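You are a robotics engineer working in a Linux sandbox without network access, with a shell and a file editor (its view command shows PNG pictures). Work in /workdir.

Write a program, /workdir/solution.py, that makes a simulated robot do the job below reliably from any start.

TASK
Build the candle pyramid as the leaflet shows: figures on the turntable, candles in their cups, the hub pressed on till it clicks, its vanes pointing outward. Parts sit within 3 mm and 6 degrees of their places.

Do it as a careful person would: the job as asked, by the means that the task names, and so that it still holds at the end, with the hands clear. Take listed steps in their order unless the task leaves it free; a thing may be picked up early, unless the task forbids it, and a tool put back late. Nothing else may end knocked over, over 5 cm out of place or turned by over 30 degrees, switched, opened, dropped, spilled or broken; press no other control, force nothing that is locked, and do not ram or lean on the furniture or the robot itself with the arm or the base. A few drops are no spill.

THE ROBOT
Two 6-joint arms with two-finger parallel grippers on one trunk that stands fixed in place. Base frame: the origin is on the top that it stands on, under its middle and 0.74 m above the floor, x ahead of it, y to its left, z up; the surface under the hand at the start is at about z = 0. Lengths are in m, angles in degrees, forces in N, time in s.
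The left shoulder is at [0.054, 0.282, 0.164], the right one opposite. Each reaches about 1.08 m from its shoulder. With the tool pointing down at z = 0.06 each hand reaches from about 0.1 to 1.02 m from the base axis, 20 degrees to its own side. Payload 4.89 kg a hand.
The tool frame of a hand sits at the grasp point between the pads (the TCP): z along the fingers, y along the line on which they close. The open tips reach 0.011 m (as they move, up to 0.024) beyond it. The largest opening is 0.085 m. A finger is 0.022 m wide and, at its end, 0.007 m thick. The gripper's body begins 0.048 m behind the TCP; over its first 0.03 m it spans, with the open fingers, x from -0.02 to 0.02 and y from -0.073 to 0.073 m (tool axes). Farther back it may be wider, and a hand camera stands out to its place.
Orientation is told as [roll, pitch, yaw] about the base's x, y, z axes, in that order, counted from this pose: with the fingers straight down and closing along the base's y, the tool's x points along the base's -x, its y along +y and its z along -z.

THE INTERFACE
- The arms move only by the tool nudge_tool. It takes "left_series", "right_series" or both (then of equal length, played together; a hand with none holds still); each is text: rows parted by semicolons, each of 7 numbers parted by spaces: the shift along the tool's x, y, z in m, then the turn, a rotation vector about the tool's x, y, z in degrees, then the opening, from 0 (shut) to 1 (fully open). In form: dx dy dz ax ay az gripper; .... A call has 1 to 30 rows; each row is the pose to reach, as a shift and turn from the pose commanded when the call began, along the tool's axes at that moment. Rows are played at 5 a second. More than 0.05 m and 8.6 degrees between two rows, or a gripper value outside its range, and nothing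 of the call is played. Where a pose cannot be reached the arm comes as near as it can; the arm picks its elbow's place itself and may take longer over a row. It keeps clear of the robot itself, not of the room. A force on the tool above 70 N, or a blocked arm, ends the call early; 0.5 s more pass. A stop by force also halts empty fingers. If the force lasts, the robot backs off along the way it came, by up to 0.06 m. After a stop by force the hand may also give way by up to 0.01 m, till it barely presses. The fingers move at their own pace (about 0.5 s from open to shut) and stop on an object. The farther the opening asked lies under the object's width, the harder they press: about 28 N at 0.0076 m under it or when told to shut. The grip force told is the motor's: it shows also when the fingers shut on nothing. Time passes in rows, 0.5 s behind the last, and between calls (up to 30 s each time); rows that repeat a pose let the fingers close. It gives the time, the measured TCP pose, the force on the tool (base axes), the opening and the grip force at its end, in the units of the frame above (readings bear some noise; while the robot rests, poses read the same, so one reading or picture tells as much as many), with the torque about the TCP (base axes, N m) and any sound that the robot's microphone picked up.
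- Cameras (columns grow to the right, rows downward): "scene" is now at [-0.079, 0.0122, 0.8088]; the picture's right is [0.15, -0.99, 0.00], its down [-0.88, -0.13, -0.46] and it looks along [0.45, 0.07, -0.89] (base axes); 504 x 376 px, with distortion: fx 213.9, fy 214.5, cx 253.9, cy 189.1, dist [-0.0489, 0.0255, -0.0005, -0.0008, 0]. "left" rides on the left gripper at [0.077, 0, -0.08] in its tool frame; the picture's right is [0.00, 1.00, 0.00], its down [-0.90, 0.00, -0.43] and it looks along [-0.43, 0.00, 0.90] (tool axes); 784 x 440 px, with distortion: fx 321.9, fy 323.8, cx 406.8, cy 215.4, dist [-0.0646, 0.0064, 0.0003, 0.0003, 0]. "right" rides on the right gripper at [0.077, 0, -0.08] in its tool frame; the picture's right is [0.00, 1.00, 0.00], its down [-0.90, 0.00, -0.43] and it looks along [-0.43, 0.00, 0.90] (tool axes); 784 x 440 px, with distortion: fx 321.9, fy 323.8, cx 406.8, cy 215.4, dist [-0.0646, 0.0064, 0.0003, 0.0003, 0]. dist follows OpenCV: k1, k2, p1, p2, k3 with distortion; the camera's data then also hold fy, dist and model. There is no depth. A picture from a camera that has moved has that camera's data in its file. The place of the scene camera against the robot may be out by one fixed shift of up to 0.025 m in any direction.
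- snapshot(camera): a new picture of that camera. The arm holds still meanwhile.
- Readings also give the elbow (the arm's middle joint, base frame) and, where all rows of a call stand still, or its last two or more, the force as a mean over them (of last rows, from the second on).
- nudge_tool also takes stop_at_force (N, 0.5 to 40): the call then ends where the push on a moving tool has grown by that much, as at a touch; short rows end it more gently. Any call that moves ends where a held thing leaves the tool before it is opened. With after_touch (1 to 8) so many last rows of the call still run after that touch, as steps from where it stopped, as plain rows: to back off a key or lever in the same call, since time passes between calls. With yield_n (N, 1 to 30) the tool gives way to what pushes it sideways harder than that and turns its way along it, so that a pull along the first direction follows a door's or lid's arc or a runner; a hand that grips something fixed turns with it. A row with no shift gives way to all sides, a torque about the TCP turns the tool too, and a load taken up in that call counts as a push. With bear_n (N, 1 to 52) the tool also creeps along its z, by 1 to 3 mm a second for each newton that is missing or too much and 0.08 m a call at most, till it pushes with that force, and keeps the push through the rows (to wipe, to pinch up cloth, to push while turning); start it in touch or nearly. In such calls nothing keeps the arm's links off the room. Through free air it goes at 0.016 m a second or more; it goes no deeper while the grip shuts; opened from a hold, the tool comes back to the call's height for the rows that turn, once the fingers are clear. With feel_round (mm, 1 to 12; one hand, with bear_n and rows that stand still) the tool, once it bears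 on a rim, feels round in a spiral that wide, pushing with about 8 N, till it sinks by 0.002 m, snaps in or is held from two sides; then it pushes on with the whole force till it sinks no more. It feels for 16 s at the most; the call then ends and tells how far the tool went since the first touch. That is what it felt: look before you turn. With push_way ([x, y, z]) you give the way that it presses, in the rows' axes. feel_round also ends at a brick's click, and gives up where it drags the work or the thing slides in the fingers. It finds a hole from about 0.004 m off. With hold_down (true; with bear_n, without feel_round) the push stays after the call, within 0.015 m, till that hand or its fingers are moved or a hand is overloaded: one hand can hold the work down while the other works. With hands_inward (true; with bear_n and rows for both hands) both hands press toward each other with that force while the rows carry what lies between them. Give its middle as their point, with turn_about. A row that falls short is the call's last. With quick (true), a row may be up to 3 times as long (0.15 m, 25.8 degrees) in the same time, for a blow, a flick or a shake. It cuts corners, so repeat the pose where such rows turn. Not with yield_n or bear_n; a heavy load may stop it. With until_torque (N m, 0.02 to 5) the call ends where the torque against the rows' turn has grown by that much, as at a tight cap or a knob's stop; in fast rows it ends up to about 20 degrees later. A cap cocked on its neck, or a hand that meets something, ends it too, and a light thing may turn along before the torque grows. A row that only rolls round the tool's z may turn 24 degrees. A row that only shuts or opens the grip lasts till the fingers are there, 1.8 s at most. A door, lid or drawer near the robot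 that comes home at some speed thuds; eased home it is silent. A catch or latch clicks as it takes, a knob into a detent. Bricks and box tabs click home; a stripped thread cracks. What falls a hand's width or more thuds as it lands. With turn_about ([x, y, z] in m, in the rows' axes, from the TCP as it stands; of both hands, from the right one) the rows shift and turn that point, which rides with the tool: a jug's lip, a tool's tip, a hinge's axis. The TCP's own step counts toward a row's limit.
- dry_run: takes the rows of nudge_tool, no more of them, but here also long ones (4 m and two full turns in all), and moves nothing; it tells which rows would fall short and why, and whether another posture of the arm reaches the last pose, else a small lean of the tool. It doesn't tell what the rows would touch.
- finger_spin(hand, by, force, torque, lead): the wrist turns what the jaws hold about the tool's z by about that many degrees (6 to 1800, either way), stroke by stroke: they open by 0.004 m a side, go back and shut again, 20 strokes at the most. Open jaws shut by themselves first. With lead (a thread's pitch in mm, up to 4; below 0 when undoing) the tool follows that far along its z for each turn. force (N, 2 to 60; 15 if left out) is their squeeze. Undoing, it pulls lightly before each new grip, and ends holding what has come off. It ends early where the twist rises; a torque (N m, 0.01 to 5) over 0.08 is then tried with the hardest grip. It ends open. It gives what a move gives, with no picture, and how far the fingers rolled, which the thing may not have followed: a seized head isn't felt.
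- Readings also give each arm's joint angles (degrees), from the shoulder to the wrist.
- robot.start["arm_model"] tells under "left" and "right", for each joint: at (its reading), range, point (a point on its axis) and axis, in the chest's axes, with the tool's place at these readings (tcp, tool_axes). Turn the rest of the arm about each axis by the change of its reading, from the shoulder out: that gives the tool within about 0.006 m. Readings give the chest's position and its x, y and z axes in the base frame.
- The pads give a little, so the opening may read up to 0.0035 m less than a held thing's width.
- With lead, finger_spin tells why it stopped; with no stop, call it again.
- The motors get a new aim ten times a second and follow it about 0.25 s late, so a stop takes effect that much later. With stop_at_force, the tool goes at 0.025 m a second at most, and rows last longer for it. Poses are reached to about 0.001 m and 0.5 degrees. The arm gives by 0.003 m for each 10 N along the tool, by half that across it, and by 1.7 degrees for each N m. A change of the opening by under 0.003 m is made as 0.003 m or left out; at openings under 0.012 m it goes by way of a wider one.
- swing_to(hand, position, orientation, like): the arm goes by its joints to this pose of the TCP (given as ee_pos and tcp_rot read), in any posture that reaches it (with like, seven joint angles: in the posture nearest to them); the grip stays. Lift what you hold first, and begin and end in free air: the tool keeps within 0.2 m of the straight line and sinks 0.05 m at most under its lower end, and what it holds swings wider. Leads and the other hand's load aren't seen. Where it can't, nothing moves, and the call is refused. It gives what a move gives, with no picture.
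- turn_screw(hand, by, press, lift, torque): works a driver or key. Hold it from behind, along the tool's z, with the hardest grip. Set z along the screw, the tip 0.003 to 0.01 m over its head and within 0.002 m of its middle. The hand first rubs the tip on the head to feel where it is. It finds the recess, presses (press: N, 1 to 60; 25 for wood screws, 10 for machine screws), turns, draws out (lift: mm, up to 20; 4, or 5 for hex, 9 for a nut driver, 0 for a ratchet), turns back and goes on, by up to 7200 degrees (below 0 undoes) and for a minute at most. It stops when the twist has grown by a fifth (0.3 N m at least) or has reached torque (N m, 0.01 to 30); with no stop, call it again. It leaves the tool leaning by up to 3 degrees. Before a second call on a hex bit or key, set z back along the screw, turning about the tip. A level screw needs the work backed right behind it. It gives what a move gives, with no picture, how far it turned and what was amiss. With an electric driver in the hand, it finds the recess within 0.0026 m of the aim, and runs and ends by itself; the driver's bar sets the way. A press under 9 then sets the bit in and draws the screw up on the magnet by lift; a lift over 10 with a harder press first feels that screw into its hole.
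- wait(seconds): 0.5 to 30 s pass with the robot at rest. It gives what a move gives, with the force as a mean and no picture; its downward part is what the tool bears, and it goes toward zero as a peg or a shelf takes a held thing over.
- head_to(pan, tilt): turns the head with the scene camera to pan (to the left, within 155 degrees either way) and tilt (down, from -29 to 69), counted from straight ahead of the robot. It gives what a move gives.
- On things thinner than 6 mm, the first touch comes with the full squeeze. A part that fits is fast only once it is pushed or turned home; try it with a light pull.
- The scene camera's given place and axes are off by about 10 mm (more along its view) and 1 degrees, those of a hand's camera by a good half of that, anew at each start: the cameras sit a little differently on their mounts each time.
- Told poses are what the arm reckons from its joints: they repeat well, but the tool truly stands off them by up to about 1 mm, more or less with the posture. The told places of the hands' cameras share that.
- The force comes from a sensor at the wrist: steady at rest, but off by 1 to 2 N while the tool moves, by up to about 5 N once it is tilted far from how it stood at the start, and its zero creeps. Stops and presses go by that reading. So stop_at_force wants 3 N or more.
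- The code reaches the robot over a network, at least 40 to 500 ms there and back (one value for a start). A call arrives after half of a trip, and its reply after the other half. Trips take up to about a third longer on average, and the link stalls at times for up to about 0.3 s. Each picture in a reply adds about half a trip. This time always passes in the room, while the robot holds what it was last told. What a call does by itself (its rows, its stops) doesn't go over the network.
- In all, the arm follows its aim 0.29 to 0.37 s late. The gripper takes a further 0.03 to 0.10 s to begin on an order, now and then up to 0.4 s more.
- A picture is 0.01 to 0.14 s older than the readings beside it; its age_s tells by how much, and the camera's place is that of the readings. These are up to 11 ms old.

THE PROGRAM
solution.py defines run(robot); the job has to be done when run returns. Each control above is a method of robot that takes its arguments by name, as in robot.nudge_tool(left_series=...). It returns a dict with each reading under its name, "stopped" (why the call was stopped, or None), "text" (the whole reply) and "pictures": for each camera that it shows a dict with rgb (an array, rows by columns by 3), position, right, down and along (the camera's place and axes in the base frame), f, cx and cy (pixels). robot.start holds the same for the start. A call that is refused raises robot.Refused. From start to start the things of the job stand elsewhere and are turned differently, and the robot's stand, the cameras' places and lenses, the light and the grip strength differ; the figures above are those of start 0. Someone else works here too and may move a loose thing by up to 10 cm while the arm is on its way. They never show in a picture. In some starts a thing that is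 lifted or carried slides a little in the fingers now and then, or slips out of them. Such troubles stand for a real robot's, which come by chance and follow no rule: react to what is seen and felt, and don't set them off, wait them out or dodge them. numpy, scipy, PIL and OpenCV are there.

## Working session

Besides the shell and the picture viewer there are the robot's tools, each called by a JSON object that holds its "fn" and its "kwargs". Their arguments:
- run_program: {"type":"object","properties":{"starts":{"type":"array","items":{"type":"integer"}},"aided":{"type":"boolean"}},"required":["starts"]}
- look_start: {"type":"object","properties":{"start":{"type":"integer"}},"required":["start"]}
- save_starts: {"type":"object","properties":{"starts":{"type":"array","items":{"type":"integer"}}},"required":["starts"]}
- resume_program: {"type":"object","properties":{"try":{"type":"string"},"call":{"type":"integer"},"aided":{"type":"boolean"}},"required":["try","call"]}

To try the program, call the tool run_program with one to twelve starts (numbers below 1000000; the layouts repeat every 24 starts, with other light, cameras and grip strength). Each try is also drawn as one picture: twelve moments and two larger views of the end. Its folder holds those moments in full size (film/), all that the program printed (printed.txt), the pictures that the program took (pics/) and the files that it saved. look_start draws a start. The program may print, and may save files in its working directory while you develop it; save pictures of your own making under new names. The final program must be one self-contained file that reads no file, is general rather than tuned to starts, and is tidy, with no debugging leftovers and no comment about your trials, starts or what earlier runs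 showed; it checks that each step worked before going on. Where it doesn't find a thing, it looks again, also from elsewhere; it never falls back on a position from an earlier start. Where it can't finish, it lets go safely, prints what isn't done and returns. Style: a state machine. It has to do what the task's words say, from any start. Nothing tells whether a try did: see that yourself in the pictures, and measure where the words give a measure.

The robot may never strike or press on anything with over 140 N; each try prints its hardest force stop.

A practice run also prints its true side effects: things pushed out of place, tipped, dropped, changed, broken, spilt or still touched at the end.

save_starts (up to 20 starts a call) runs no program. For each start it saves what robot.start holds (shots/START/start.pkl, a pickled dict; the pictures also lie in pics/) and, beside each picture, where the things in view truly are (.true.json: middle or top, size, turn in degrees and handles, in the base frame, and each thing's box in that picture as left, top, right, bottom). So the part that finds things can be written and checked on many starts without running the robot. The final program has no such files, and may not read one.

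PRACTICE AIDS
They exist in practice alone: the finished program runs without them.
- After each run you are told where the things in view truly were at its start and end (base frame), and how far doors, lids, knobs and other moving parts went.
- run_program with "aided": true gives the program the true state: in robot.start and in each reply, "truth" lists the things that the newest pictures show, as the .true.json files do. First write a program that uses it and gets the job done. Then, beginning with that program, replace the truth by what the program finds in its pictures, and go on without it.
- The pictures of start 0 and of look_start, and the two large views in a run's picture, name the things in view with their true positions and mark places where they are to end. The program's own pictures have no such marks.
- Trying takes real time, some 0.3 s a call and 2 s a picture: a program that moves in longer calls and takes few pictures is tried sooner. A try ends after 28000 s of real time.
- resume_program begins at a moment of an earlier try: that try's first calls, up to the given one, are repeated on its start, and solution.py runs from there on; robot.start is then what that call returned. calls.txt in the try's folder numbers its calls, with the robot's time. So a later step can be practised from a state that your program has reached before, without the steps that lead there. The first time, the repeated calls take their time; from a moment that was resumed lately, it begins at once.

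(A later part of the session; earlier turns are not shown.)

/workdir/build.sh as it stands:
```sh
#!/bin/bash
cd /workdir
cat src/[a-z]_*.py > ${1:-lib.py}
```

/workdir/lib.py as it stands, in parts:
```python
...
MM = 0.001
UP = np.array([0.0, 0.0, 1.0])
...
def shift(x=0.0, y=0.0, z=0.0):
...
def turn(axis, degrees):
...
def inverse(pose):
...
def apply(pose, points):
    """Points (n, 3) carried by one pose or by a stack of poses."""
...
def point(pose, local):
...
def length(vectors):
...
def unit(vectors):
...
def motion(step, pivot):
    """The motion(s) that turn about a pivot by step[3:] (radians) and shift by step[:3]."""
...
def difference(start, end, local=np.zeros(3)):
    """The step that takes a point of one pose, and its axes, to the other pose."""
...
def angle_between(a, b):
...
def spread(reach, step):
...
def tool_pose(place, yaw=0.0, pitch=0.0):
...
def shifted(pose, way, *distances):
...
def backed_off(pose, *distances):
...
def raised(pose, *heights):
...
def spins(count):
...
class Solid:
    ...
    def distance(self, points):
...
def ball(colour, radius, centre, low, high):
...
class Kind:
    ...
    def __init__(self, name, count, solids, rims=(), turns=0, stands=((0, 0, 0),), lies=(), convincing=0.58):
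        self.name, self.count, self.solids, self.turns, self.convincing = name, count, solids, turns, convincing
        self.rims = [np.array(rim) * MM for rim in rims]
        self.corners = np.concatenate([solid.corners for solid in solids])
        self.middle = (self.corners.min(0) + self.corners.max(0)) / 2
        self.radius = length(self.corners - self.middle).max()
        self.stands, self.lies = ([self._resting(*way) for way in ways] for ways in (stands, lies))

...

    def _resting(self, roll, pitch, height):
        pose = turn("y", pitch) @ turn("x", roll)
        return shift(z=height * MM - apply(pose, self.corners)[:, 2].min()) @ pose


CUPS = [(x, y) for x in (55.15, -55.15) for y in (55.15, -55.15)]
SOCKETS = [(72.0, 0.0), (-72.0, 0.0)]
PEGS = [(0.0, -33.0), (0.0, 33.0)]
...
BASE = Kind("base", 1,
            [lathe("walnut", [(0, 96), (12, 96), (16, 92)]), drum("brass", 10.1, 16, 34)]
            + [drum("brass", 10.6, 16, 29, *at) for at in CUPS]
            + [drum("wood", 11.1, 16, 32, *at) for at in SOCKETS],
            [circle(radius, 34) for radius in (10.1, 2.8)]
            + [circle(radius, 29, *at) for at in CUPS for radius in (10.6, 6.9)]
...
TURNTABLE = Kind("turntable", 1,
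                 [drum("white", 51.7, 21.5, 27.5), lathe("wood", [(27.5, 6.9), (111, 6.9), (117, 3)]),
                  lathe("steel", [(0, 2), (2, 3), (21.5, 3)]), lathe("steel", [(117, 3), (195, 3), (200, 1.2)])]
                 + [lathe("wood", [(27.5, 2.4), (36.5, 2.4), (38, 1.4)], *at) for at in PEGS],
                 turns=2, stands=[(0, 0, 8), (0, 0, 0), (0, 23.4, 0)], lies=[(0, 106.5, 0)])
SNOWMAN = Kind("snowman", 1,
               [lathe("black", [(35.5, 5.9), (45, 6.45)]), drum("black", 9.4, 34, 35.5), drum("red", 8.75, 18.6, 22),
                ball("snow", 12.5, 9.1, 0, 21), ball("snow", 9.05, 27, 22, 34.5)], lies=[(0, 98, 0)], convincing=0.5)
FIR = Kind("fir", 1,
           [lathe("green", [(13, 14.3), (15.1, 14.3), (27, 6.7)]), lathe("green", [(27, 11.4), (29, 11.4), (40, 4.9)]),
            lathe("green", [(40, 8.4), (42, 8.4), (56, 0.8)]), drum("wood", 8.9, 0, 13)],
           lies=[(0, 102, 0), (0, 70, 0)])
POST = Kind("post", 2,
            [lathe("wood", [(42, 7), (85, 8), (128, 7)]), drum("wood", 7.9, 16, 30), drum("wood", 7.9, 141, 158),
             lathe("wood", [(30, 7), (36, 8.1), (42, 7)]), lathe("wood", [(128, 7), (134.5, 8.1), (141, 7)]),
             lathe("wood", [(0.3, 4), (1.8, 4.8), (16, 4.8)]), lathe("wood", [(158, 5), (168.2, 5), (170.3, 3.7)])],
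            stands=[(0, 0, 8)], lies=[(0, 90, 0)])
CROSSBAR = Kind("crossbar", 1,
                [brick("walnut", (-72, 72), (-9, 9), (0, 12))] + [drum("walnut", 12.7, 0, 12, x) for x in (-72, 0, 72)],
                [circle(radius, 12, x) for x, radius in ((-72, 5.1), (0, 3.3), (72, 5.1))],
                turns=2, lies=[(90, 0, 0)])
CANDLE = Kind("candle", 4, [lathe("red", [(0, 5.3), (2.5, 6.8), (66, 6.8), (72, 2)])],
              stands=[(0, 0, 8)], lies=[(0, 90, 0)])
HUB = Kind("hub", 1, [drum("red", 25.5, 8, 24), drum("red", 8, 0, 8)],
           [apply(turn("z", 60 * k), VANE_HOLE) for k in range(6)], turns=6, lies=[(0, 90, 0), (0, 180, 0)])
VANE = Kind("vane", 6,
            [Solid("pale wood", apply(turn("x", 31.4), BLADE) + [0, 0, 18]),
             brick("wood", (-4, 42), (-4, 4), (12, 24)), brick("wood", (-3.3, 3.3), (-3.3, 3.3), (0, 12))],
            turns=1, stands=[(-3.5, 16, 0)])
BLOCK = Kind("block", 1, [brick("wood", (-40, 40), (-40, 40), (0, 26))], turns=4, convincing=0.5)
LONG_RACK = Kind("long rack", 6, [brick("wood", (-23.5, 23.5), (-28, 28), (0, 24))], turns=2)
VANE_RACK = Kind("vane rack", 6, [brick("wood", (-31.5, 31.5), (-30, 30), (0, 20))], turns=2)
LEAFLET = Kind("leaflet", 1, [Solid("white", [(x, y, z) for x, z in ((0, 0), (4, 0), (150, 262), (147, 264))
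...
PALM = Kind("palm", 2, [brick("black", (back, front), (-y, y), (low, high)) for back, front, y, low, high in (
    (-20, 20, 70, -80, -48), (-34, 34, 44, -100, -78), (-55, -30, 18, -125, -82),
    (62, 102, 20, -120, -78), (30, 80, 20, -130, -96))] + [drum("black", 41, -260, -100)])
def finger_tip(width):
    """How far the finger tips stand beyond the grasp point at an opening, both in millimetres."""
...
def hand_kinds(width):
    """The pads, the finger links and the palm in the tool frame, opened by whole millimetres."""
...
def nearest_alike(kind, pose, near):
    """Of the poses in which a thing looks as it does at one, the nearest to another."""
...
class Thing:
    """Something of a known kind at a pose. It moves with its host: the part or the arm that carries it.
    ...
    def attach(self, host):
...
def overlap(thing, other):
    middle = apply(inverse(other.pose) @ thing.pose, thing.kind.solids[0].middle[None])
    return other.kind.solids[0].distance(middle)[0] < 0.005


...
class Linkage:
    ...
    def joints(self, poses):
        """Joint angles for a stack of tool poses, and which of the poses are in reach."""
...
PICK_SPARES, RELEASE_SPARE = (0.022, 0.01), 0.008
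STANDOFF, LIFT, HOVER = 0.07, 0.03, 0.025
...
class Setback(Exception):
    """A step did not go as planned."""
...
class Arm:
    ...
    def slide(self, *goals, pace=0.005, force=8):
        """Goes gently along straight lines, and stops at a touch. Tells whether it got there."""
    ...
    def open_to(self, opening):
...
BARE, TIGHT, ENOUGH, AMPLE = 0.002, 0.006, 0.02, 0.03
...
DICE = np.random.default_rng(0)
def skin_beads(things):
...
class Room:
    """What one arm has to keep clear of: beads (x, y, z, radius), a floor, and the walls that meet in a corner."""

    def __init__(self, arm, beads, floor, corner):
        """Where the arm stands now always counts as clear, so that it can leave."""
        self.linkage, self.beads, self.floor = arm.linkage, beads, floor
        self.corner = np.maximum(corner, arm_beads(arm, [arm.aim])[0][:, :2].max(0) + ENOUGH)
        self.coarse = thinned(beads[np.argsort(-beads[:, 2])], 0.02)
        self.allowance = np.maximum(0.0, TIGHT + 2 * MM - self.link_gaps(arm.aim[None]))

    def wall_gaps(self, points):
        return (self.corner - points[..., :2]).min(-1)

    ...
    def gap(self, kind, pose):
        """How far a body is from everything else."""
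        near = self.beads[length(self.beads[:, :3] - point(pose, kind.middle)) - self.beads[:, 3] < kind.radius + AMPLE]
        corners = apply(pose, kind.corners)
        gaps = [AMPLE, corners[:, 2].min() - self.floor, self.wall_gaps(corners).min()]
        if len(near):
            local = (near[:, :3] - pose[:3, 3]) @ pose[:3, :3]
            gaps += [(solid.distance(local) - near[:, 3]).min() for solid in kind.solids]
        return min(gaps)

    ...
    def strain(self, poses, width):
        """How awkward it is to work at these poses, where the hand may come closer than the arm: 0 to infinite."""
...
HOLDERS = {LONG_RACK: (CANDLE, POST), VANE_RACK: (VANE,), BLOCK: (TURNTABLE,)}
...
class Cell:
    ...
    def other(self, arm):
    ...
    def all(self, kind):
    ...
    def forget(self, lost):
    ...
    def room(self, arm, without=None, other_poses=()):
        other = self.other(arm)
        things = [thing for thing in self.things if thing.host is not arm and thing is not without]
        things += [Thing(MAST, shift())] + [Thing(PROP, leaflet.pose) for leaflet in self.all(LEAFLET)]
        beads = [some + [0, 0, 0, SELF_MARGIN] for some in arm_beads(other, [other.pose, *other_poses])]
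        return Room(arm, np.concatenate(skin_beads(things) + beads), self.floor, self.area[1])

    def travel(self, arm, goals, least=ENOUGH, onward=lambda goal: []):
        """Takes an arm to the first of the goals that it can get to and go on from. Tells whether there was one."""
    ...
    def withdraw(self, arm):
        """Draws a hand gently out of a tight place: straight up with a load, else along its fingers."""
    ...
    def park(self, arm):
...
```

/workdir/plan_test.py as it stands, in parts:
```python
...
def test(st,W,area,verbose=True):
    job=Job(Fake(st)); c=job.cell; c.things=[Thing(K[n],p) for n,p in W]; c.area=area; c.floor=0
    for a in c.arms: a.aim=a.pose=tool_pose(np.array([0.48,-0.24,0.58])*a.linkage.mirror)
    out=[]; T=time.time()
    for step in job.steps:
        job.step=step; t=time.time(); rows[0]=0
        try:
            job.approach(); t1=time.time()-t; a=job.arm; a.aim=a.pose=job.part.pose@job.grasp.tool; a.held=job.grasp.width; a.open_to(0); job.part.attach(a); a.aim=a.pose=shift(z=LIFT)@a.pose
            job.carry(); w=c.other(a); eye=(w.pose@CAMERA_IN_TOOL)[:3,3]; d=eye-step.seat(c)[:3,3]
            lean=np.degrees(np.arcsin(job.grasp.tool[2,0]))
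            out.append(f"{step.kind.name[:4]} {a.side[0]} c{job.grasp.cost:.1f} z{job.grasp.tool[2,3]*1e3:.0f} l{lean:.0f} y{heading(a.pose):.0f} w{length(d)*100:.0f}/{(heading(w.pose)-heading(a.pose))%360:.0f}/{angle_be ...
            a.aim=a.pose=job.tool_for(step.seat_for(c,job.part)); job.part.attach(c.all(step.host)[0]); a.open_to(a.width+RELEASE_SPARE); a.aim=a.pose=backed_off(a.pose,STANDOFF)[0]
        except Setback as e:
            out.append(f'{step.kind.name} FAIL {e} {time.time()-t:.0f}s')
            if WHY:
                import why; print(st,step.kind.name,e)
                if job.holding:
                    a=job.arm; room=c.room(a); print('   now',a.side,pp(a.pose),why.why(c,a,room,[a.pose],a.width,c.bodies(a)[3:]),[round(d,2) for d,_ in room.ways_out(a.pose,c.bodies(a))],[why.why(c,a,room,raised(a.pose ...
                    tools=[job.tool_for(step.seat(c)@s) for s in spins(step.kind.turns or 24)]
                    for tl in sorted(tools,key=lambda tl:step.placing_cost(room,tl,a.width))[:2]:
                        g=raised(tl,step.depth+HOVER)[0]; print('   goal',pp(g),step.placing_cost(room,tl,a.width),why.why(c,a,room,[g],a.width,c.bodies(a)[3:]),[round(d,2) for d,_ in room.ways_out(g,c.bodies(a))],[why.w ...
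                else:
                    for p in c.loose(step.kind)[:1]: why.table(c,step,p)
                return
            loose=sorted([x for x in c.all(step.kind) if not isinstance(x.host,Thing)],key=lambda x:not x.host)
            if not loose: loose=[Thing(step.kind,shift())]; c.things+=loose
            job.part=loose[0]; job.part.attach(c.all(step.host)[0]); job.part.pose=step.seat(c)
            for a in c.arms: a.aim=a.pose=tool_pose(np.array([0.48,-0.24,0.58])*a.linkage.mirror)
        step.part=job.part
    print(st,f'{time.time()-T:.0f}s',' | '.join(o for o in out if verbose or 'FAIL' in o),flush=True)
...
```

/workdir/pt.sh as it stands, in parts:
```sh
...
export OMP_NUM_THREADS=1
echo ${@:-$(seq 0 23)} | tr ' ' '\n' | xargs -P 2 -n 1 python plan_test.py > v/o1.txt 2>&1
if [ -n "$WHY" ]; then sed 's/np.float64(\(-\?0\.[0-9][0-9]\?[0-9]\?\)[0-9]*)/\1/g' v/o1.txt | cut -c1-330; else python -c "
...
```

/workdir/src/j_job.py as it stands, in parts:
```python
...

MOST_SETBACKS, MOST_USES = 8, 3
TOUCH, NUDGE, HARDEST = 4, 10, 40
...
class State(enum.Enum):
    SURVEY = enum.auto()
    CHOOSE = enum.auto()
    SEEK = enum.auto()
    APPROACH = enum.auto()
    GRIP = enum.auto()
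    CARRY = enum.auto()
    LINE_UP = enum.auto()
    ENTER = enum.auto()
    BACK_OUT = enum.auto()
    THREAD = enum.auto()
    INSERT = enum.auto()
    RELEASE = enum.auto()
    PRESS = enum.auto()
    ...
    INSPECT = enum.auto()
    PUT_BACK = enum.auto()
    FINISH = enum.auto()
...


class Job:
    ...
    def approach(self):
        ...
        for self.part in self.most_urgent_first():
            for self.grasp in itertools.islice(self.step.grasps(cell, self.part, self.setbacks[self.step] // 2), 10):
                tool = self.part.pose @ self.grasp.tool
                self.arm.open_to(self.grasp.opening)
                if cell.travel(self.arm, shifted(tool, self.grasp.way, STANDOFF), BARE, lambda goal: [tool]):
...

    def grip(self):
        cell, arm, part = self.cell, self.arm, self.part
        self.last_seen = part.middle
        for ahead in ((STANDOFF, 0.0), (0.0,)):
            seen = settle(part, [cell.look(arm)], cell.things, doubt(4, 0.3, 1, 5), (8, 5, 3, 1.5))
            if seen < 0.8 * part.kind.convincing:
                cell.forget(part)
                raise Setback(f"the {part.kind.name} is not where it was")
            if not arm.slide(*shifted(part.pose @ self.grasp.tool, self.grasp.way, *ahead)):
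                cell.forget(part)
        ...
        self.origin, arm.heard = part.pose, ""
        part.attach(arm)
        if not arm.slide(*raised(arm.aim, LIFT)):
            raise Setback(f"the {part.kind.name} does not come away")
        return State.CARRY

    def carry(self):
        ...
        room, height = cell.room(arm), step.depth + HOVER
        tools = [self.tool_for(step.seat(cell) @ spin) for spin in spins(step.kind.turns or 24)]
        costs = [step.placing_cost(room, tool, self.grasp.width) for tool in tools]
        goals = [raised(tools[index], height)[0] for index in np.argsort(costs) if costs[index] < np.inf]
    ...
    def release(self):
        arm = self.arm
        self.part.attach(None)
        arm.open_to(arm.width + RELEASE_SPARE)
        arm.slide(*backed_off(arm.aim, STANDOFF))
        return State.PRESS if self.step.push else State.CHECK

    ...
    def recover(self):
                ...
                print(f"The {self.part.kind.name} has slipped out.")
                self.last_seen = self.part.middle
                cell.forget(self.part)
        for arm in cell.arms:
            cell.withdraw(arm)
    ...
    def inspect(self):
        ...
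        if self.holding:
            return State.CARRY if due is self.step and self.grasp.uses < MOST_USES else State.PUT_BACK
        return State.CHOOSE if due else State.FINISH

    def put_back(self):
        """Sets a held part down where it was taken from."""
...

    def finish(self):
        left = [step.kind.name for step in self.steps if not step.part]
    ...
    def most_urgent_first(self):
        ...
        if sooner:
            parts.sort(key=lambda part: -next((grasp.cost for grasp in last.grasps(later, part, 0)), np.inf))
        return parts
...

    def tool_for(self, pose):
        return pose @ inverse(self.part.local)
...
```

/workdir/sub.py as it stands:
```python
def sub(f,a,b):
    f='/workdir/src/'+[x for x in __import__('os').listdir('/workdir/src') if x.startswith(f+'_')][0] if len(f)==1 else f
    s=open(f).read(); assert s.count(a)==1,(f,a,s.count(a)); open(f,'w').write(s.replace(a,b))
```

```bash
cd /workdir && grep -n -B9 -A3 "held up\|come away" runs/028_start78/log.txt | grep -v "agree\|look" | cut -c1-220 | head -50; grep -h "leav\|left the" runs/02[058]*/log.txt | cut -c1-200 | head
```

```text
43-    #57 l 17r {'stop_at_force': 8} t144.8 [0.1998, 0.2477, 0.1852] F [-1.0, 0.2, 1.2] w 0.0285   (3.0s)
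46-    #59 l 3r {'stop_at_force': 8} t147.3 [0.1998, 0.2477, 0.1853] F [-0.7, 0.3, 1.3] w 0.0285   (1.3s)
47-    #60 l 5r  t149.6 [0.1998, 0.2477, 0.1853] F [-0.9, -0.1, 1.3] w 0.0061   (1.5s)
48-    #61 l 9r {'stop_at_force': 8} t152.6 [0.1999, 0.2478, 0.2148] F [-0.8, 0.4, -0.5] w 0.0061   (2.8s)
49-CARRY #61 turntable real 221 cpu 34
50-    #63 l 30r  t155.6 [0.2245, 0.2578, 0.3141] F [-0.7, 0.4, 0.6] w 0.0 stopped in row 5 (left hand): the held thing left the tool; the commanded pose is now the measured one  (1.6s)
51:PRINT CARRY: the left arm was held up: stopped in row 5 (left hand): the held thing left the tool; the commanded pose is now the measured one
52-RECOVER #63 turntable real 223 cpu 35
53-    #64 l 5r  t157.8 [0.2246, 0.2578, 0.3139] F [-0.7, -0.1, 0.2] w 0.0   (1.1s)
54-PRINT The turntable has slipped out.
--
199-    #186 l 17r {'stop_at_force': 8} t450.9 [0.1962, 0.2877, 0.0303] F [-0.8, 0.2, 0.3] w 0.0505   (3.2s)
202-    #188 l 3r {'stop_at_force': 8} t453.5 [0.1973, 0.2866, 0.0305] F [-0.7, 0.4, -0.1] w 0.0505   (1.4s)
203-    #189 l 5r  t456.0 [0.1973, 0.2866, 0.0306] F [-0.5, 0.2, 0.2] w 0.0285   (2.2s)
204-    #190 l 8r {'stop_at_force': 8} t458.8 [0.1969, 0.2865, 0.0609] F [-1.0, 0.6, -0.6] w 0.0285   (2.7s)
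205-CARRY #190 fir real 498 cpu 53
206-    #192 l 30r  t466.1 [0.2753, 0.2469, 0.2303] F [-2.0, -0.2, -0.8] w 0.0 stopped in row 21 (left hand): the held thing left the tool; the commanded pose is now the measured one {'heard': 'thud'} (5.1s)
207:PRINT CARRY: the left arm was held up: stopped in row 21 (left hand): the held thing left the tool; the commanded pose is now the measured one
208-RECOVER #192 fir real 506 cpu 54
209-    #193 l 5r  t468.2 [0.2753, 0.247, 0.2303] F [-1.8, -0.4, -1.0] w 0.0   (1.9s)
210-PRINT The fir has slipped out.
    #63 l 30r  t155.6 [0.2245, 0.2578, 0.3141] F [-0.7, 0.4, 0.6] w 0.0 stopped in row 5 (left hand): the held thing left the tool; the commanded pose is now the measured one  (1.6s)
PRINT CARRY: the left arm was held up: stopped in row 5 (left hand): the held thing left the tool; the commanded pose is now the measured one
    #192 l 30r  t466.1 [0.2753, 0.2469, 0.2303] F [-2.0, -0.2, -0.8] w 0.0 stopped in row 21 (left hand): the held thing left the tool; the commanded pose is now the measured one {'heard': 'thud'} (5.
PRINT CARRY: the left arm was held up: stopped in row 21 (left hand): the held thing left the tool; the commanded pose is now the measured one
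```

```bash
cd /workdir && export OMP_NUM_THREADS=1 && cp -r src src_028 && cat > t.py <<'E'
from dv import *
from scipy.spatial import ConvexHull, Delaunay
def com(kind):
    m=0;c=0
    for s in kind.solids:
        T=s.corners[Delaunay(s.corners,qhull_options='QJ').simplices]; v=np.abs(np.linalg.det(T[:,1:]-T[:,:1]))/6
        m+=v.sum(); c=c+v@T.mean(1)
    return c/m
c=com(VANE); print(c*1e3)
o=[]
for r in range(-180,180,10):
    h=[(-(apply(turn('y',p)@turn('x',r),VANE.corners-c)[:,2].min()),p) for p in np.arange(-25,25,0.5)]
    o.append(f'{r}:{min(h)[0]*1e3:.1f}/{min(h)[1]:.0f}')
print(' '.join(o))
E
python t.py; cat top.py; python top.py 6 13 17 22
```

```text
[40.7523 -0.     17.2873]
-180:9.0/-3 -170:10.7/-4 -160:11.9/-6 -150:12.7/-6 -140:13.1/-7 -130:13.2/-8 -120:12.9/-8 -110:12.2/-8 -100:11.3/-8 -90:10.2/-8 -80:10.4/-6 -70:10.8/-2 -60:10.8/1 -50:10.7/4 -40:10.3/8 -30:10.6/9 -20:11.9/8 -10:13.2/6 0:14.3/4 10:15.6/3 20:16.4/2 30:16.8/0 40:16.7/-2 50:16.1/-3 60:15.0/-4 70:13.6/-6 80:11.9/-8 90:10.2/-8 100:9.9/-6 110:9.5/-4 120:8.7/-2 130:7.6/0 140:7.7/0 150:7.8/0 160:7.7/0 170:8.1/-1
from dv import *
import harness
K=harness.kinds(vars(lib))
COL={'pale wood':(230,200,140),'wood':(190,150,90),'walnut':(100,60,30),'brass':(220,190,40),'white':(250,250,250),'snow':(230,230,255),'steel':(120,120,140),'black':(0,0,0),'red':(220,0,0),'green':(0,140,0)}
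def top(things,area,caps=(),s=620,label=''):
    im=np.full((int(.95*s),int(1.4*s),3),200,np.uint8)
    f=lambda p:np.int32(np.c_[(0.7-p[:,1])*s,(0.8-p[:,0])*s])
    cv2.rectangle(im,*map(tuple,f(area).tolist()),(170,200,160),-1)
    for x in np.arange(-.1,.8,.1): cv2.line(im,*map(tuple,f(np.array([[x,-1],[x,1]])).tolist()),(150,170,150))
    for x in np.arange(-.7,.8,.1): cv2.line(im,*map(tuple,f(np.array([[-1,x],[1,x]])).tolist()),(150,170,150))
    S=sorted([(apply(t.pose,so.corners),so.colour) for t in things for so in t.kind.solids],key=lambda a:a[0][:,2].max())
    for P,c in S:
        h=cv2.convexHull(f(P)); cv2.fillPoly(im,[h],COL[c]); cv2.polylines(im,[h],True,(60,60,60))
    for y in (.282,-.282): cv2.circle(im,tuple(f(np.array([[.054,y]]))[0].tolist()),2,(0,0,255),-1)
    for a,b,r in caps:
        P=np.concatenate([circle(r*1e3,0)*1e-3+e for e in (a,b)]); cv2.polylines(im,[cv2.convexHull(f(P))],True,(0,60,200))
    cv2.putText(im,label,(5,20),0,.7,(0,0,0),2)
    return im
if __name__=='__main__':
    I=[]
    for L in sys.argv[1:]:
        W,A=pickle.load(open(f'v/world{L}.pkl','rb')); st=pickle.load(open(f'shots/{L}/start.pkl','rb'))
        caps=[]
        for side in ('left','right'):
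            l=Linkage(st['arm_model'][side],np.array(st['chest position'])); caps+=[(a[0],b[0],r) for a,b,r in l.capsules(l.joints(tool_pose(np.array([.45,-.35,.58])*l.mirror)[None])[0])[:2]]
        I.append(top([Thing(K[n],p) for n,p in W],A,caps,s=450,label=L))
    save(vs([hs(I[i:i+3]) for i in range(0,len(I),3)]))
```

View /workdir/v/m.png

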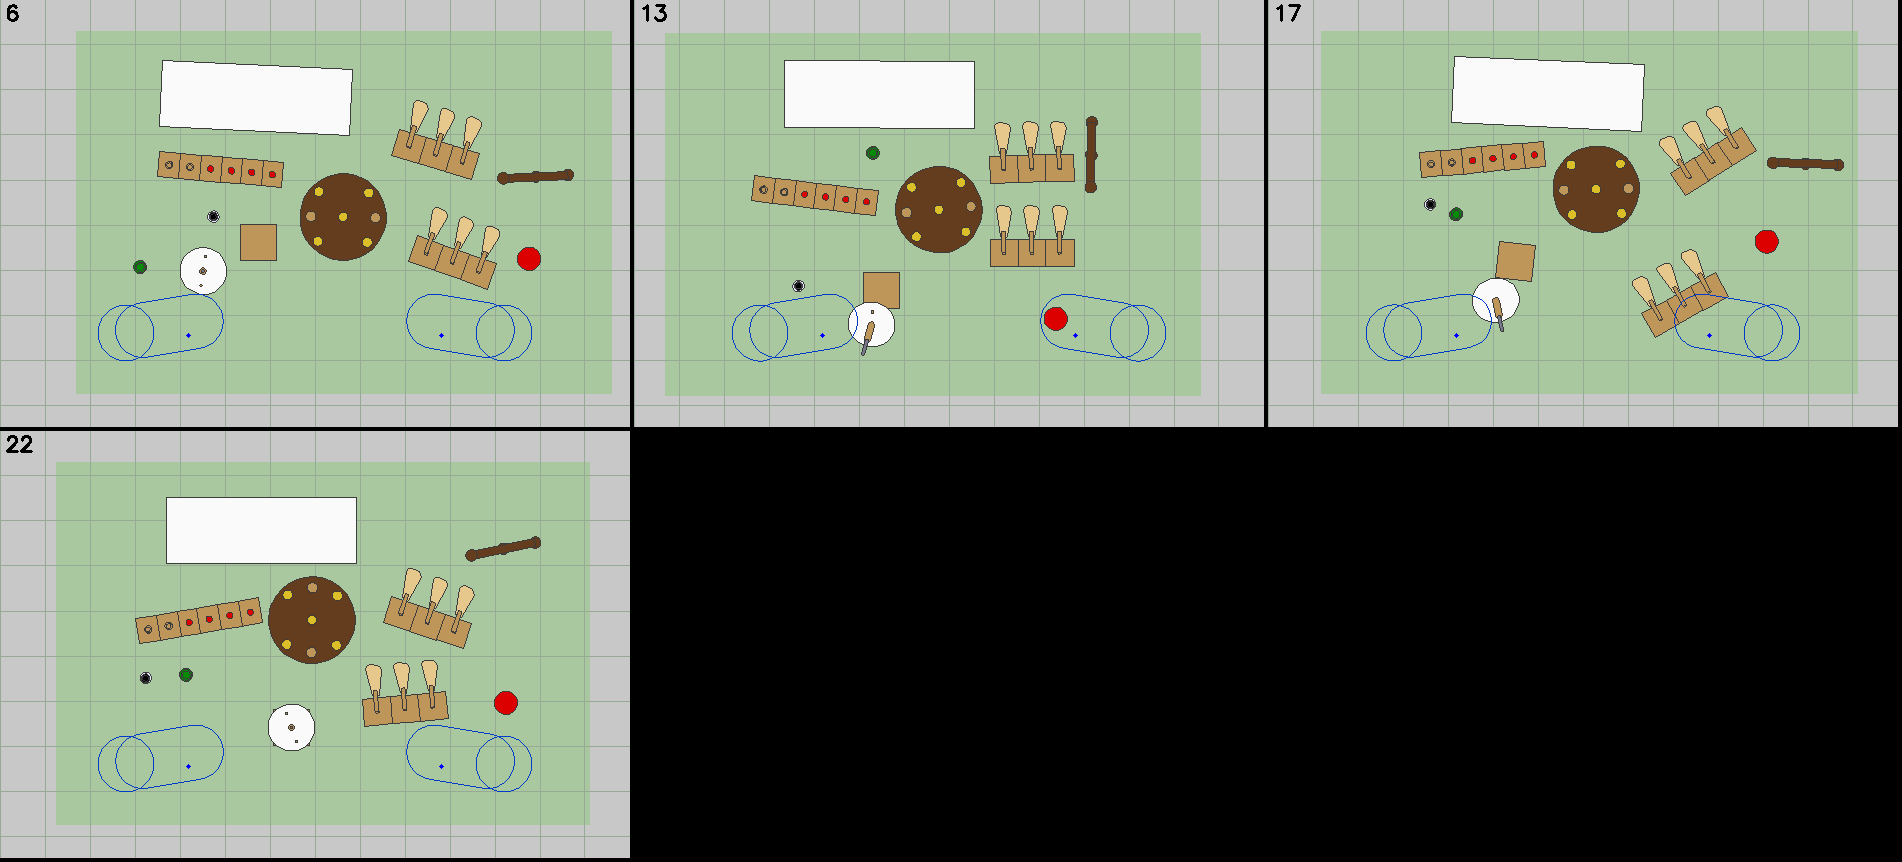

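```bash
cd /workdir && export OMP_NUM_THREADS=1 && cat > src/h_steps.py <<'E'
# ---------------------------------------------------------------- the steps of the leaflet

# A way to grip a part: the point between the pads, the width there and how far the finger tips pass it
# (millimetres), the best lean of the tool against the part, and the tool's turn about the part's x (degrees).
Grip = collections.namedtuple("Grip", "at width depth lean roll", defaults=[0])
GRIPS = {
    TURNTABLE: [Grip((0, 0, 172), 6, 10, -15), Grip((0, 0, 95), 14, 10, -45)],
    SNOWMAN: [Grip((0, 0, 11), 25, 5, -30), Grip((0, 0, 31), 18, 8, -30)],
    FIR: [Grip((0, 0, 14.5), 28.6, 6, -30), Grip((0, 0, 28), 22.6, 6, -30)],
    POST: [Grip((0, 0, 149), 16, 18, -15), Grip((0, 0, 85), 15.6, 4, -45)],
    CROSSBAR: [Grip((0, 0, 9), 25.4, 6, 0), Grip((30, 0, 9), 18, 6, 0), Grip((0, 0, 6), 12, 6, 0, 90)],
    CANDLE: [Grip((0, 0, 50), 13.6, 14, -30), Grip((0, 0, 33), 13.6, 4, -45)],
    HUB: [Grip((0, 0, 16), 52, 8, -15)],
    VANE: [Grip((18, 0, 18), 8, 4, 0), Grip((18, 0, 18), 12, 4, 0, 90)],
}
# The roll and pitch in which a part is let go so that it falls the right way up, or nearer to that.
RIGHTING = {VANE: [(-34, 25), (-100, 30)], HUB: [(0, 0), (0, 55), (0, 90)], CROSSBAR: [(0, 0), (45, 0)]}
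SPINNING = (TURNTABLE, HUB)
LEANS = spread(180, 7.5)[1:]
MOST_TILT, MOST_SLOPE, MOST_RIGHTING = 70, 15, 36
PAD_GAP, DROP = 0.0025, 0.012


def grip_spins(kind):
    return np.array(spins({VANE: 1, CROSSBAR: 2}.get(kind, 24)))


def is_steep(tools):
    return angle_between(tools[:, :3, 2], -UP) < MOST_TILT


@functools.cache
def holds(kind):
    """(awkwardness, grip, tool pose in the part's frame) wherever the pads alone touch the part."""
    result = []
    for (rank, grip), lean, back in itertools.product(enumerate(GRIPS[kind]), LEANS, range(1 + any(grip.at[:2]))):
        tool = shift(*np.array(grip.at) * MM) @ turn("x", grip.roll) @ tool_pose((0, 0, 0), 180 * back, lean)
        tool = tool @ shift(z=(grip.depth - finger_tip(grip.width)) * MM)
        skin = apply(inverse(tool), kind.skin)
        if all(solid.distance(skin).min() > (TIGHT if body is PALM else 0.0)
               for body in hand_kinds(round(grip.width) + 4) for solid in body.solids):
            result.append((1.5 * rank + abs(lean - grip.lean) / 25 + 0.6 * back, grip, tool))
    return result


class Grasp:
    """A way to take a part, and how awkward it is.

    pick and tool are the tool's poses in the part's frame before and after the pads shut.
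    """

    def __init__(self, arm, tool, grip, cost):
        self.arm, self.tool, self.width, self.cost = arm, tool, grip.width * MM, cost
        self.centre = (finger_tip(grip.width) - grip.depth) * MM * UP
        self.pick = self.way = self.opening = self.stopover = None
        self.uses = 0

    def suit_ground(self, room, part):
        """Keeps the pads off what the part lies on: they take it less deep, and roll a vane up as they shut."""
        pose = part.pose @ self.tool
        slope = 90 - angle_between(pose[:3, 1], UP)
        righting = (slope - np.clip(slope, -MOST_SLOPE, MOST_SLOPE)) * (part.kind is VANE)
        roll = np.radians(righting) * unit(np.cross(UP, pose[:3, 1]))
        pose = motion(np.r_[0, 0, 0, roll], point(pose, self.centre)) @ pose
        pads = np.concatenate([hand_kinds(round((self.width + spare) / MM))[0].corners for spare in (0, PICK_SPARES[1])])
        upward = unit(pose[2, :3] * [1, 0, 1])
        rise = max(0.0, PAD_GAP - room.heights(apply(pose, pads)).min()) / (upward @ pose[2, :3])
        self.tool, self.pick = (each @ shift(*upward * rise) for each in (self.tool, inverse(part.pose) @ pose))
        self.cost += rise / 0.005 + abs(slope) / 15
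        return np.max((self.centre - pads) @ upward) - rise > MM

    def plan_way_in(self, room, part):
        """Chooses the side from which the hand comes, and how wide open it is. Tells whether there is any."""
        pose, least = part.pose @ self.pick, np.inf
        for (narrow, spare), (aslant, way) in itertools.product(enumerate(PICK_SPARES), enumerate((-pose[:3, 2], UP))):
            cost = 0.8 * narrow + 0.3 * aslant
            if cost < least:
                cost += room.strain(shifted(pose, way, 0.0, 0.03, STANDOFF) + raised(pose, LIFT), self.width + spare)
            if cost < least:
                least, self.way, self.opening = cost, way, self.width + spare
        self.cost += least + abs(room.linkage.joints(pose[None])[0][0, 5]) / 20
        return least < np.inf


class Step:
    """A kind of part, the kind that takes it, its seat there and how deep it goes in (millimetres).

    push is the force that it needs, and sag the angle by which it hangs in its seat.
    """

    def __init__(self, kind, host, place, depth, angle=0, push=0, sag=0):
        self.kind, self.host, self.depth, self.push = kind, host, depth * MM, push
        self.local = turn("z", angle) @ shift(*np.array(place) * MM)
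        self.rest = self.local @ turn("y", sag)
        self.part = None

    def seat(self, cell):
        return cell.all(self.host)[0].pose @ self.local

    def seats(self, cell):
        return self.seat(cell) @ np.array(spins(self.kind.turns or 24))

    def seat_for(self, cell, part):
        return nearest_alike(self.kind, self.seat(cell), part.pose)

    def is_seated(self, cell, part):
        miss = difference(self.seat_for(cell, part), part.pose)
        return length(miss[:3]) < 0.0025 and np.degrees(length(miss[3:5 if self.kind in SPINNING else 6])) < 5.5

    def working_poses(self, tool):
        return backed_off(tool, 0.0, 0.03, STANDOFF) + raised(tool, self.depth + HOVER)

    def placing_cost(self, room, tool, width):
        """Leaning toward the watching arm, or turning the own camera to its line, costs extra."""
        sideways = 0.4 * abs(tool[1, 0]) + max(0.0, -tool[1, 2] * room.linkage.mirror[1])
        return room.strain(self.working_poses(tool), width + RELEASE_SPARE) + sideways

    def grasps(self, rooms, part, seats, whim=0):
        """Ways to take a part so that it can be put on one of the seats, the easiest first, give or take a whim."""
        @functools.cache
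        def placing(arm, width, *tool):
            return self.placing_cost(rooms[arm], np.reshape(tool, (4, 4)), width)

        options = [(cost + whim * DICE.random() + (part.pose[1, 3] * arm.linkage.mirror[1] > 0), arm, grip, tool)
                   for arm in rooms for cost, grip, tool in holds(part.kind)]
        found = []
        for cost, arm, grip, tool in sorted(options, key=lambda option: option[0]):
            while found and found[0].cost < cost:
                yield found.pop(0)
            tools = grip_spins(part.kind) @ tool
            for grasp in (Grasp(arm, each, grip, cost) for each in tools[is_steep(part.pose @ tools)]):
                if is_steep(seats @ grasp.tool).any() and grasp.suit_ground(rooms[arm], part):
                    ends = np.round(seats @ grasp.tool, 6)[is_steep(seats @ grasp.tool)]
                    grasp.cost += min(placing(arm, grasp.width, *end.flat) for end in ends) + whim * DICE.random()
                    if grasp.cost < np.inf and grasp.plan_way_in(rooms[arm], part):
                        bisect.insort(found, grasp, key=lambda each: each.cost)
        yield from found

    def ease(self, rooms, part, seats):
        return -next((grasp.cost for grasp in self.grasps(rooms, part, seats)), np.inf)

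    def ways_to_take(self, cell, part, whim):
        """Grasps that lead straight to the seat, and then such as lay the part down where it is easier to take."""
        rooms, kind, seats = cell.rooms(part), part.kind, self.seats(cell)
        yield from itertools.islice(self.grasps(rooms, part, seats, whim), 10)
        for rest in [kind.resting(*angles, 0) for angles in RIGHTING.get(kind, ())] or kind.lies[:1]:
            centred = shift(*-point(rest, kind.middle)[:2]) @ rest
            stopovers = [shift(*spot) @ spin @ centred for spot in cell.free_spots(part) for spin in spins(8)]
            for stopover in sorted(stopovers, key=lambda pose: -self.ease(rooms, Thing(kind, pose), seats)):
                for grasp in itertools.islice(self.grasps(rooms, part, shift(z=DROP) @ stopover @ grip_spins(kind)), 2):
                    grasp.stopover = stopover
                    yield grasp


def leaflet_steps():
    return ([Step(TURNTABLE, BASE, (0, 0, 16), 18)]
            + [Step(kind, TURNTABLE, (*peg, 27.5), 10.5) for kind, peg in zip((SNOWMAN, FIR), PEGS)]
            + [Step(POST, BASE, (*socket, 16), 16) for socket in SOCKETS]
            + [Step(CROSSBAR, BASE, (0, 0, 170), 46)]
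            + [Step(CANDLE, BASE, (*cup, 16), 13) for cup in CUPS]
            + [Step(HUB, TURNTABLE, (0, 0, 188.5), 11.5, push=30)]
            + [Step(VANE, HUB, (17.5, 0, 12.6), 12, angle, sag=4) for angle in (0, 180, 60, 240, 120, 300)])


E
python - <<'E'
from sub import sub
sub('b','self._resting(*way)','self.resting(*way)')
sub('b','def _resting(','def resting(')
sub('b','turns=1, stands=[(-3.5, 16, 0)])','turns=1, stands=[(-3.5, 16, 0)], lies=[(-38, 17, 0), (-34, 8, 0), (-86, -7, 0), (148, 0, 0)])')
sub('b','(-30, 30), (0, 20))','(-30, 30), (0, 21))')
sub('b',''', ball("snow", 9.05, 27, 22, 34.5)], lies=[(0, 98, 0)], convincing=0.5)''',''', ball("snow", 9.05, 27, 22, 34.5)],
               lies=[(0, 98, 0), (0, 180, 0)], convincing=0.5)''')
sub('b','''           lies=[(0, 102, 0), (0, 70, 0)])''','''           lies=[(0, 102, 0)])''')
sub('c','''    return other.kind.solids[0].distance(middle)[0] < 0.005''','''    return min(solid.distance(middle)[0] for solid in other.kind.solids) < (5 if thing.kind is other.kind else 1) * MM''')
sub('f','''"""What one arm has to keep clear of: beads (x, y, z, radius), a floor, and the walls that meet in a corner."""

    def __init__(self, arm, beads, floor, corner):''','''"""What one arm keeps clear of: beads (x, y, z, radius), a floor with slabs on it, and two walls with a corner."""

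    def __init__(self, arm, beads, floor, slabs, corner):''')
sub('f','''        self.corner = np.maximum(''','''        self.slabs = [(slab.kind.solids[0], inverse(slab.pose)) for slab in slabs]
        self.corner = np.maximum(''')
sub('f','''    def wall_gaps(self''','''    def heights(self, points):
        """How far points are above the floor or a slab."""
        result = points[:, 2] - self.floor
        for solid, into in self.slabs:
            if result.min() < solid.high[2] + AMPLE:
                over = solid.distance(apply(into, points) * [1, 1, 0]) < BARE
                result[over] = np.minimum(result[over], points[over, 2] - solid.high[2])
        return result

    def wall_gaps(self''')
sub('f','corners[:, 2].min() - self.floor, ','self.heights(corners).min(), ')
sub('g','''        return Room(arm, np.concatenate(skin_beads(things) + beads), self.floor, self.area[1])
''','''        slabs = [thing for thing in things if thing.kind in (BASE, *HOLDERS)]
        return Room(arm, np.concatenate(skin_beads(things) + beads), self.floor, slabs, self.area[1])

    def rooms(self, without=None):
        return {arm: self.room(arm, without) for arm in self.arms}

    def free_spots(self, without):
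        """For each arm, the place on its side of the table that is farthest from everything."""
        taken = cKDTree(np.concatenate(skin_beads(thing for thing in self.things if thing is not without))[:, :2])
        grid = np.mgrid[0.24:0.59:0.02, -0.43:0.0:0.02].reshape(2, -1).T
        return [spots[taken.query(spots)[0].argmax()] for spots in (grid * arm.linkage.mirror[:2] for arm in self.arms)]
''')
sub('a','import ConvexHull','import ConvexHull, cKDTree')
sub('j','''            for self.grasp in itertools.islice(self.step.grasps(cell, self.part, self.setbacks[self.step] // 2), 10):
                tool = self.part.pose @ self.grasp.tool
''','''            ways = self.step.ways_to_take(cell, self.part, self.setbacks[self.step] // 2)
            for self.grasp in itertools.islice(ways, 20):
                tool = self.part.pose @ self.grasp.pick
''')
sub('j','shifted(part.pose @ self.grasp.tool,','shifted(part.pose @ self.grasp.pick,')
sub('j','''        part.attach(arm)
        if not arm.slide(*raised(arm.aim, LIFT)):
            raise Setback(f"the {part.kind.name} does not come away")
        return State.CARRY
''','''        part.host, part.local = arm, inverse(self.grasp.tool)
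        if not arm.slide(*raised(arm.aim, LIFT)):
            raise Setback(f"the {part.kind.name} does not come away")
        return State.CARRY if self.grasp.stopover is None else State.SET_DOWN
''')
sub('j','''        tools = [self.tool_for(step.seat(cell) @ spin) for spin in spins(step.kind.turns or 24)]
''','''        tools = self.tool_for(step.seats(cell))
''')
sub('j','''            return State.CARRY if due is self.step and self.grasp.uses < MOST_USES else State.PUT_BACK
''','''            usable = due is self.step and self.grasp.stopover is None and self.grasp.uses < MOST_USES
            return State.CARRY if usable else State.SET_DOWN
''')
s=open('src/j_job.py').read()
a=s.index('    def put_back(self)'); b=s.index('    def finish(self)')
s=s[:a]+'''    def set_down(self):
        """Lays a held part down at its stopover or where it was taken from, or else on a free spot."""
        cell = self.cell
        if self.holding:
            arm, pose = self.arm, self.origin if self.grasp.stopover is None else self.grasp.stopover
            poses = [pose] + [shift(*spot - pose[:2, 3]) @ pose for spot in cell.free_spots(self.part)]
            cell.withdraw(arm)
            cell.park(cell.other(arm))
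            cell.travel(arm, (goal for each in poses for goal in raised(self.tool_for(each), 0.04, 0.1)), BARE)
            lowest = raised(arm.aim, (self.tool_for(pose) - arm.aim)[2, 3] - MM)[0]
            if arm.slide(*raised(lowest, 2 * DROP), force=TOUCH):
                arm.slide(lowest, pace=MM, force=TOUCH)
            self.let_go()
            self.lose_sight()
            self.setbacks[self.step] += 1
        return State.CHOOSE if self.setbacks[self.step] < MOST_SETBACKS else State.FINISH

'''+s[b:]
s=s.replace('PUT_BACK','SET_DOWN')
open('src/j_job.py','w').write(s)
sub('j','''        arm = self.arm
        self.part.attach(None)
        arm.open_to(arm.width + RELEASE_SPARE)
        arm.slide(*backed_off(arm.aim, STANDOFF))
        return State.PRESS''','''        self.let_go()
        return State.PRESS''')
sub('j','''    def tool_for(self, pose):''','''    def let_go(self):
        self.part.attach(None)
        self.arm.open_to(self.arm.width + RELEASE_SPARE)
        self.arm.slide(*backed_off(self.arm.aim, STANDOFF))

    def lose_sight(self):
        self.last_seen = self.part.middle
        self.cell.forget(self.part)

    def tool_for(self, pose):''')
sub('j','''                self.last_seen = self.part.middle
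                cell.forget(self.part)
        for arm''','''                self.lose_sight()
        for arm''')
sub('j','''        self.last_seen = part.middle
''','')
s=open('src/j_job.py').read(); s=s.replace('cell.forget(part)','self.lose_sight()'); open('src/j_job.py','w').write(s)
sub('j','''            parts.sort(key=lambda part: -next((grasp.cost for grasp in last.grasps(later, part, 0)), np.inf))''','''            parts.sort(key=lambda part: last.ease(later.rooms(), part, last.seats(later)))''')
sub('j','MOST_SETBACKS, MOST_USES = 8, 3','MOST_SETBACKS, MOST_USES = 12, 3')
sub('plan_test.py','job.part.pose@job.grasp.tool','job.part.pose@job.grasp.pick')
E
./build.sh; time python plan_test.py 0 2>&1 | sed 's/ | /\n/g'
```

```text
Traceback (most recent call last):
  File "/workdir/plan_test.py", line 43, in <module>
    test(st,*pickle.load(open(f'v/world{st}.pkl','rb')))
    ~~~~^^^^^^^^^^^^^^^^^^^^^^^^^^^^^^^^^^^^^^^^^^^^^^^^
  File "/workdir/plan_test.py", line 18, in test
    job.approach(); t1=time.time()-t; a=job.arm; a.aim=a.pose=job.part.pose@job.grasp.pick; a.held=job.grasp.width; a.open_to(0); job.part.attach(a); a.aim=a.pose=shift(z=LIFT)@a.pose
    ~~~~~~~~~~~~^^
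  File "/workdir/lib.py", line 1591, in approach
    for self.grasp in itertools.islice(ways, 20):
                      ~~~~~~~~~~~~~~~~^^^^^^^^^^
  File "/workdir/lib.py", line 1493, in ways_to_take
    yield from itertools.islice(self.grasps(rooms, part, seats, whim), 10)
  File "/workdir/lib.py", line 1473, in grasps
    for arm in rooms for cost, grip, tool in holds(part.kind)]
                                             ~~~~~^^^^^^^^^^^
  File "/workdir/lib.py", line 1384, in holds
    for (rank, grip), lean, back in itertools.product(enumerate(GRIPS[kind]), LEANS, range(1 + any(grip.at[:2]))):
                                                                                                   ^^^^
UnboundLocalError: cannot access local variable 'grip' where it is not associated with a value
real	0m0.351s
user	0m0.265s
sys	0m0.059s
```

```bash
cd /workdir && export OMP_NUM_THREADS=1 && python - <<'E'
from sub import sub
sub('h','range(1 + any(grip.at[:2]))','range(1 + (kind is VANE))')
sub('h','self.cost += rise / 0.005 + abs(slope) / 15','self.cost += rise / 0.005 + (abs(slope) + max(0.0, angle_between(pose[:3, 2], -UP) - 45)) / 15')
sub('h','''return np.max((self.centre - pads) @ upward) - rise > MM''','''return abs(righting) < self.most_righting and np.max((self.centre - pads) @ upward) - rise > MM''')
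sub('h','''        self.pick = self.way =''','''        self.most_righting = MOST_RIGHTING / (3 if grip.roll else 1)
        self.pick = self.way =''')
E
./build.sh; time python plan_test.py 0 2>&1 | sed 's/ | /\n/g'; python -c "
from dv import *
for k in GRIPS:
    for g in GRIPS[k]:
        print(k.name,g.at,g.roll,len([1 for c,gg,t in holds(k) if gg is g]), [round(np.degrees(np.arctan2(-t[0,2],-t[2,2]))) for c,gg,t in holds(k) if gg is g and k is VANE and not g.roll and t[1,1]>0] or max(round(angle_between(t[:3,2],-UP)) for c,gg,t in holds(k) if gg is g),min(round(angle_between(t[:3,2],-UP)) for c,gg,t in holds(k) if gg is g))
"
```

```text
0 78s turn l c0.1 z186 l-15 y175 w23/95/61 0+1s
snow l c0.8 z29 l-30 y130 w27/110/62 10+1s
fir l c0.9 z30 l-30 y-65 w27/245/50 6+1s
post l c0.1 z155 l-15 y175 w23/95/61 2+1s
post l c0.0 z155 l-15 y175 w23/95/61 1+1s
cros r c0.2 z27 l0 y10 w27/80/62 0+1s
cand l c0.4 z59 l-30 y55 w27/260/62 7+1s
cand l c0.9 z59 l-30 y-65 w27/275/62 7+1s
cand l c0.7 z59 l-30 y85 w27/305/62 6+1s
cand l c0.8 z59 l-30 y-125 w27/65/62 2+1s
hub r c0.5 z27 l-22 y-5 w27/110/62 1+1s
vane r c3.6 z37 l-22 y-170 w27/260/62 5+1s
vane r c3.0 z39 l0 y-170 w27/275/62 4+1s
vane r c2.1 z40 l0 y-110 w27/95/62 3+1s
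vane r c2.1 z40 l0 y70 w27/275/62 3+1s
vane r c1.9 z40 l0 y-50 w27/95/62 2+1s
vane r c1.9 z40 l0 y130 w27/260/62 1+1s
turntable (0, 0, 172) 0 35 142 0
turntable (0, 0, 95) 0 27 127 30
snowman (0, 0, 11) 0 48 180 0
snowman (0, 0, 31) 0 37 135 0
fir (0, 0, 14.5) 0 48 180 0
fir (0, 0, 28) 0 29 105 0
post (0, 0, 149) 0 35 135 0
post (0, 0, 85) 0 34 150 30
crossbar (0, 0, 9) 0 34 180 0
crossbar (30, 0, 9) 0 28 180 0
crossbar (0, 0, 6) 90 30 90 90
candle (0, 0, 50) 0 48 180 0
candle (0, 0, 33) 0 48 180 0
hub (0, 0, 16) 0 48 180 0
vane (18, 0, 18) 0 64 [-172, -165, -158, -150, -142, -135, -128, -120, -112, -105, -98, -90, -82, -75, -68, -60, -53, -45, -38, -30, -23, -15, -7, 0, 7, 15, 23, 150, 158, 165, 172, 180] 0
vane (18, 0, 18) 90 48 90 90
real	1m17.888s
user	1m16.844s
sys	0m1.034s
```

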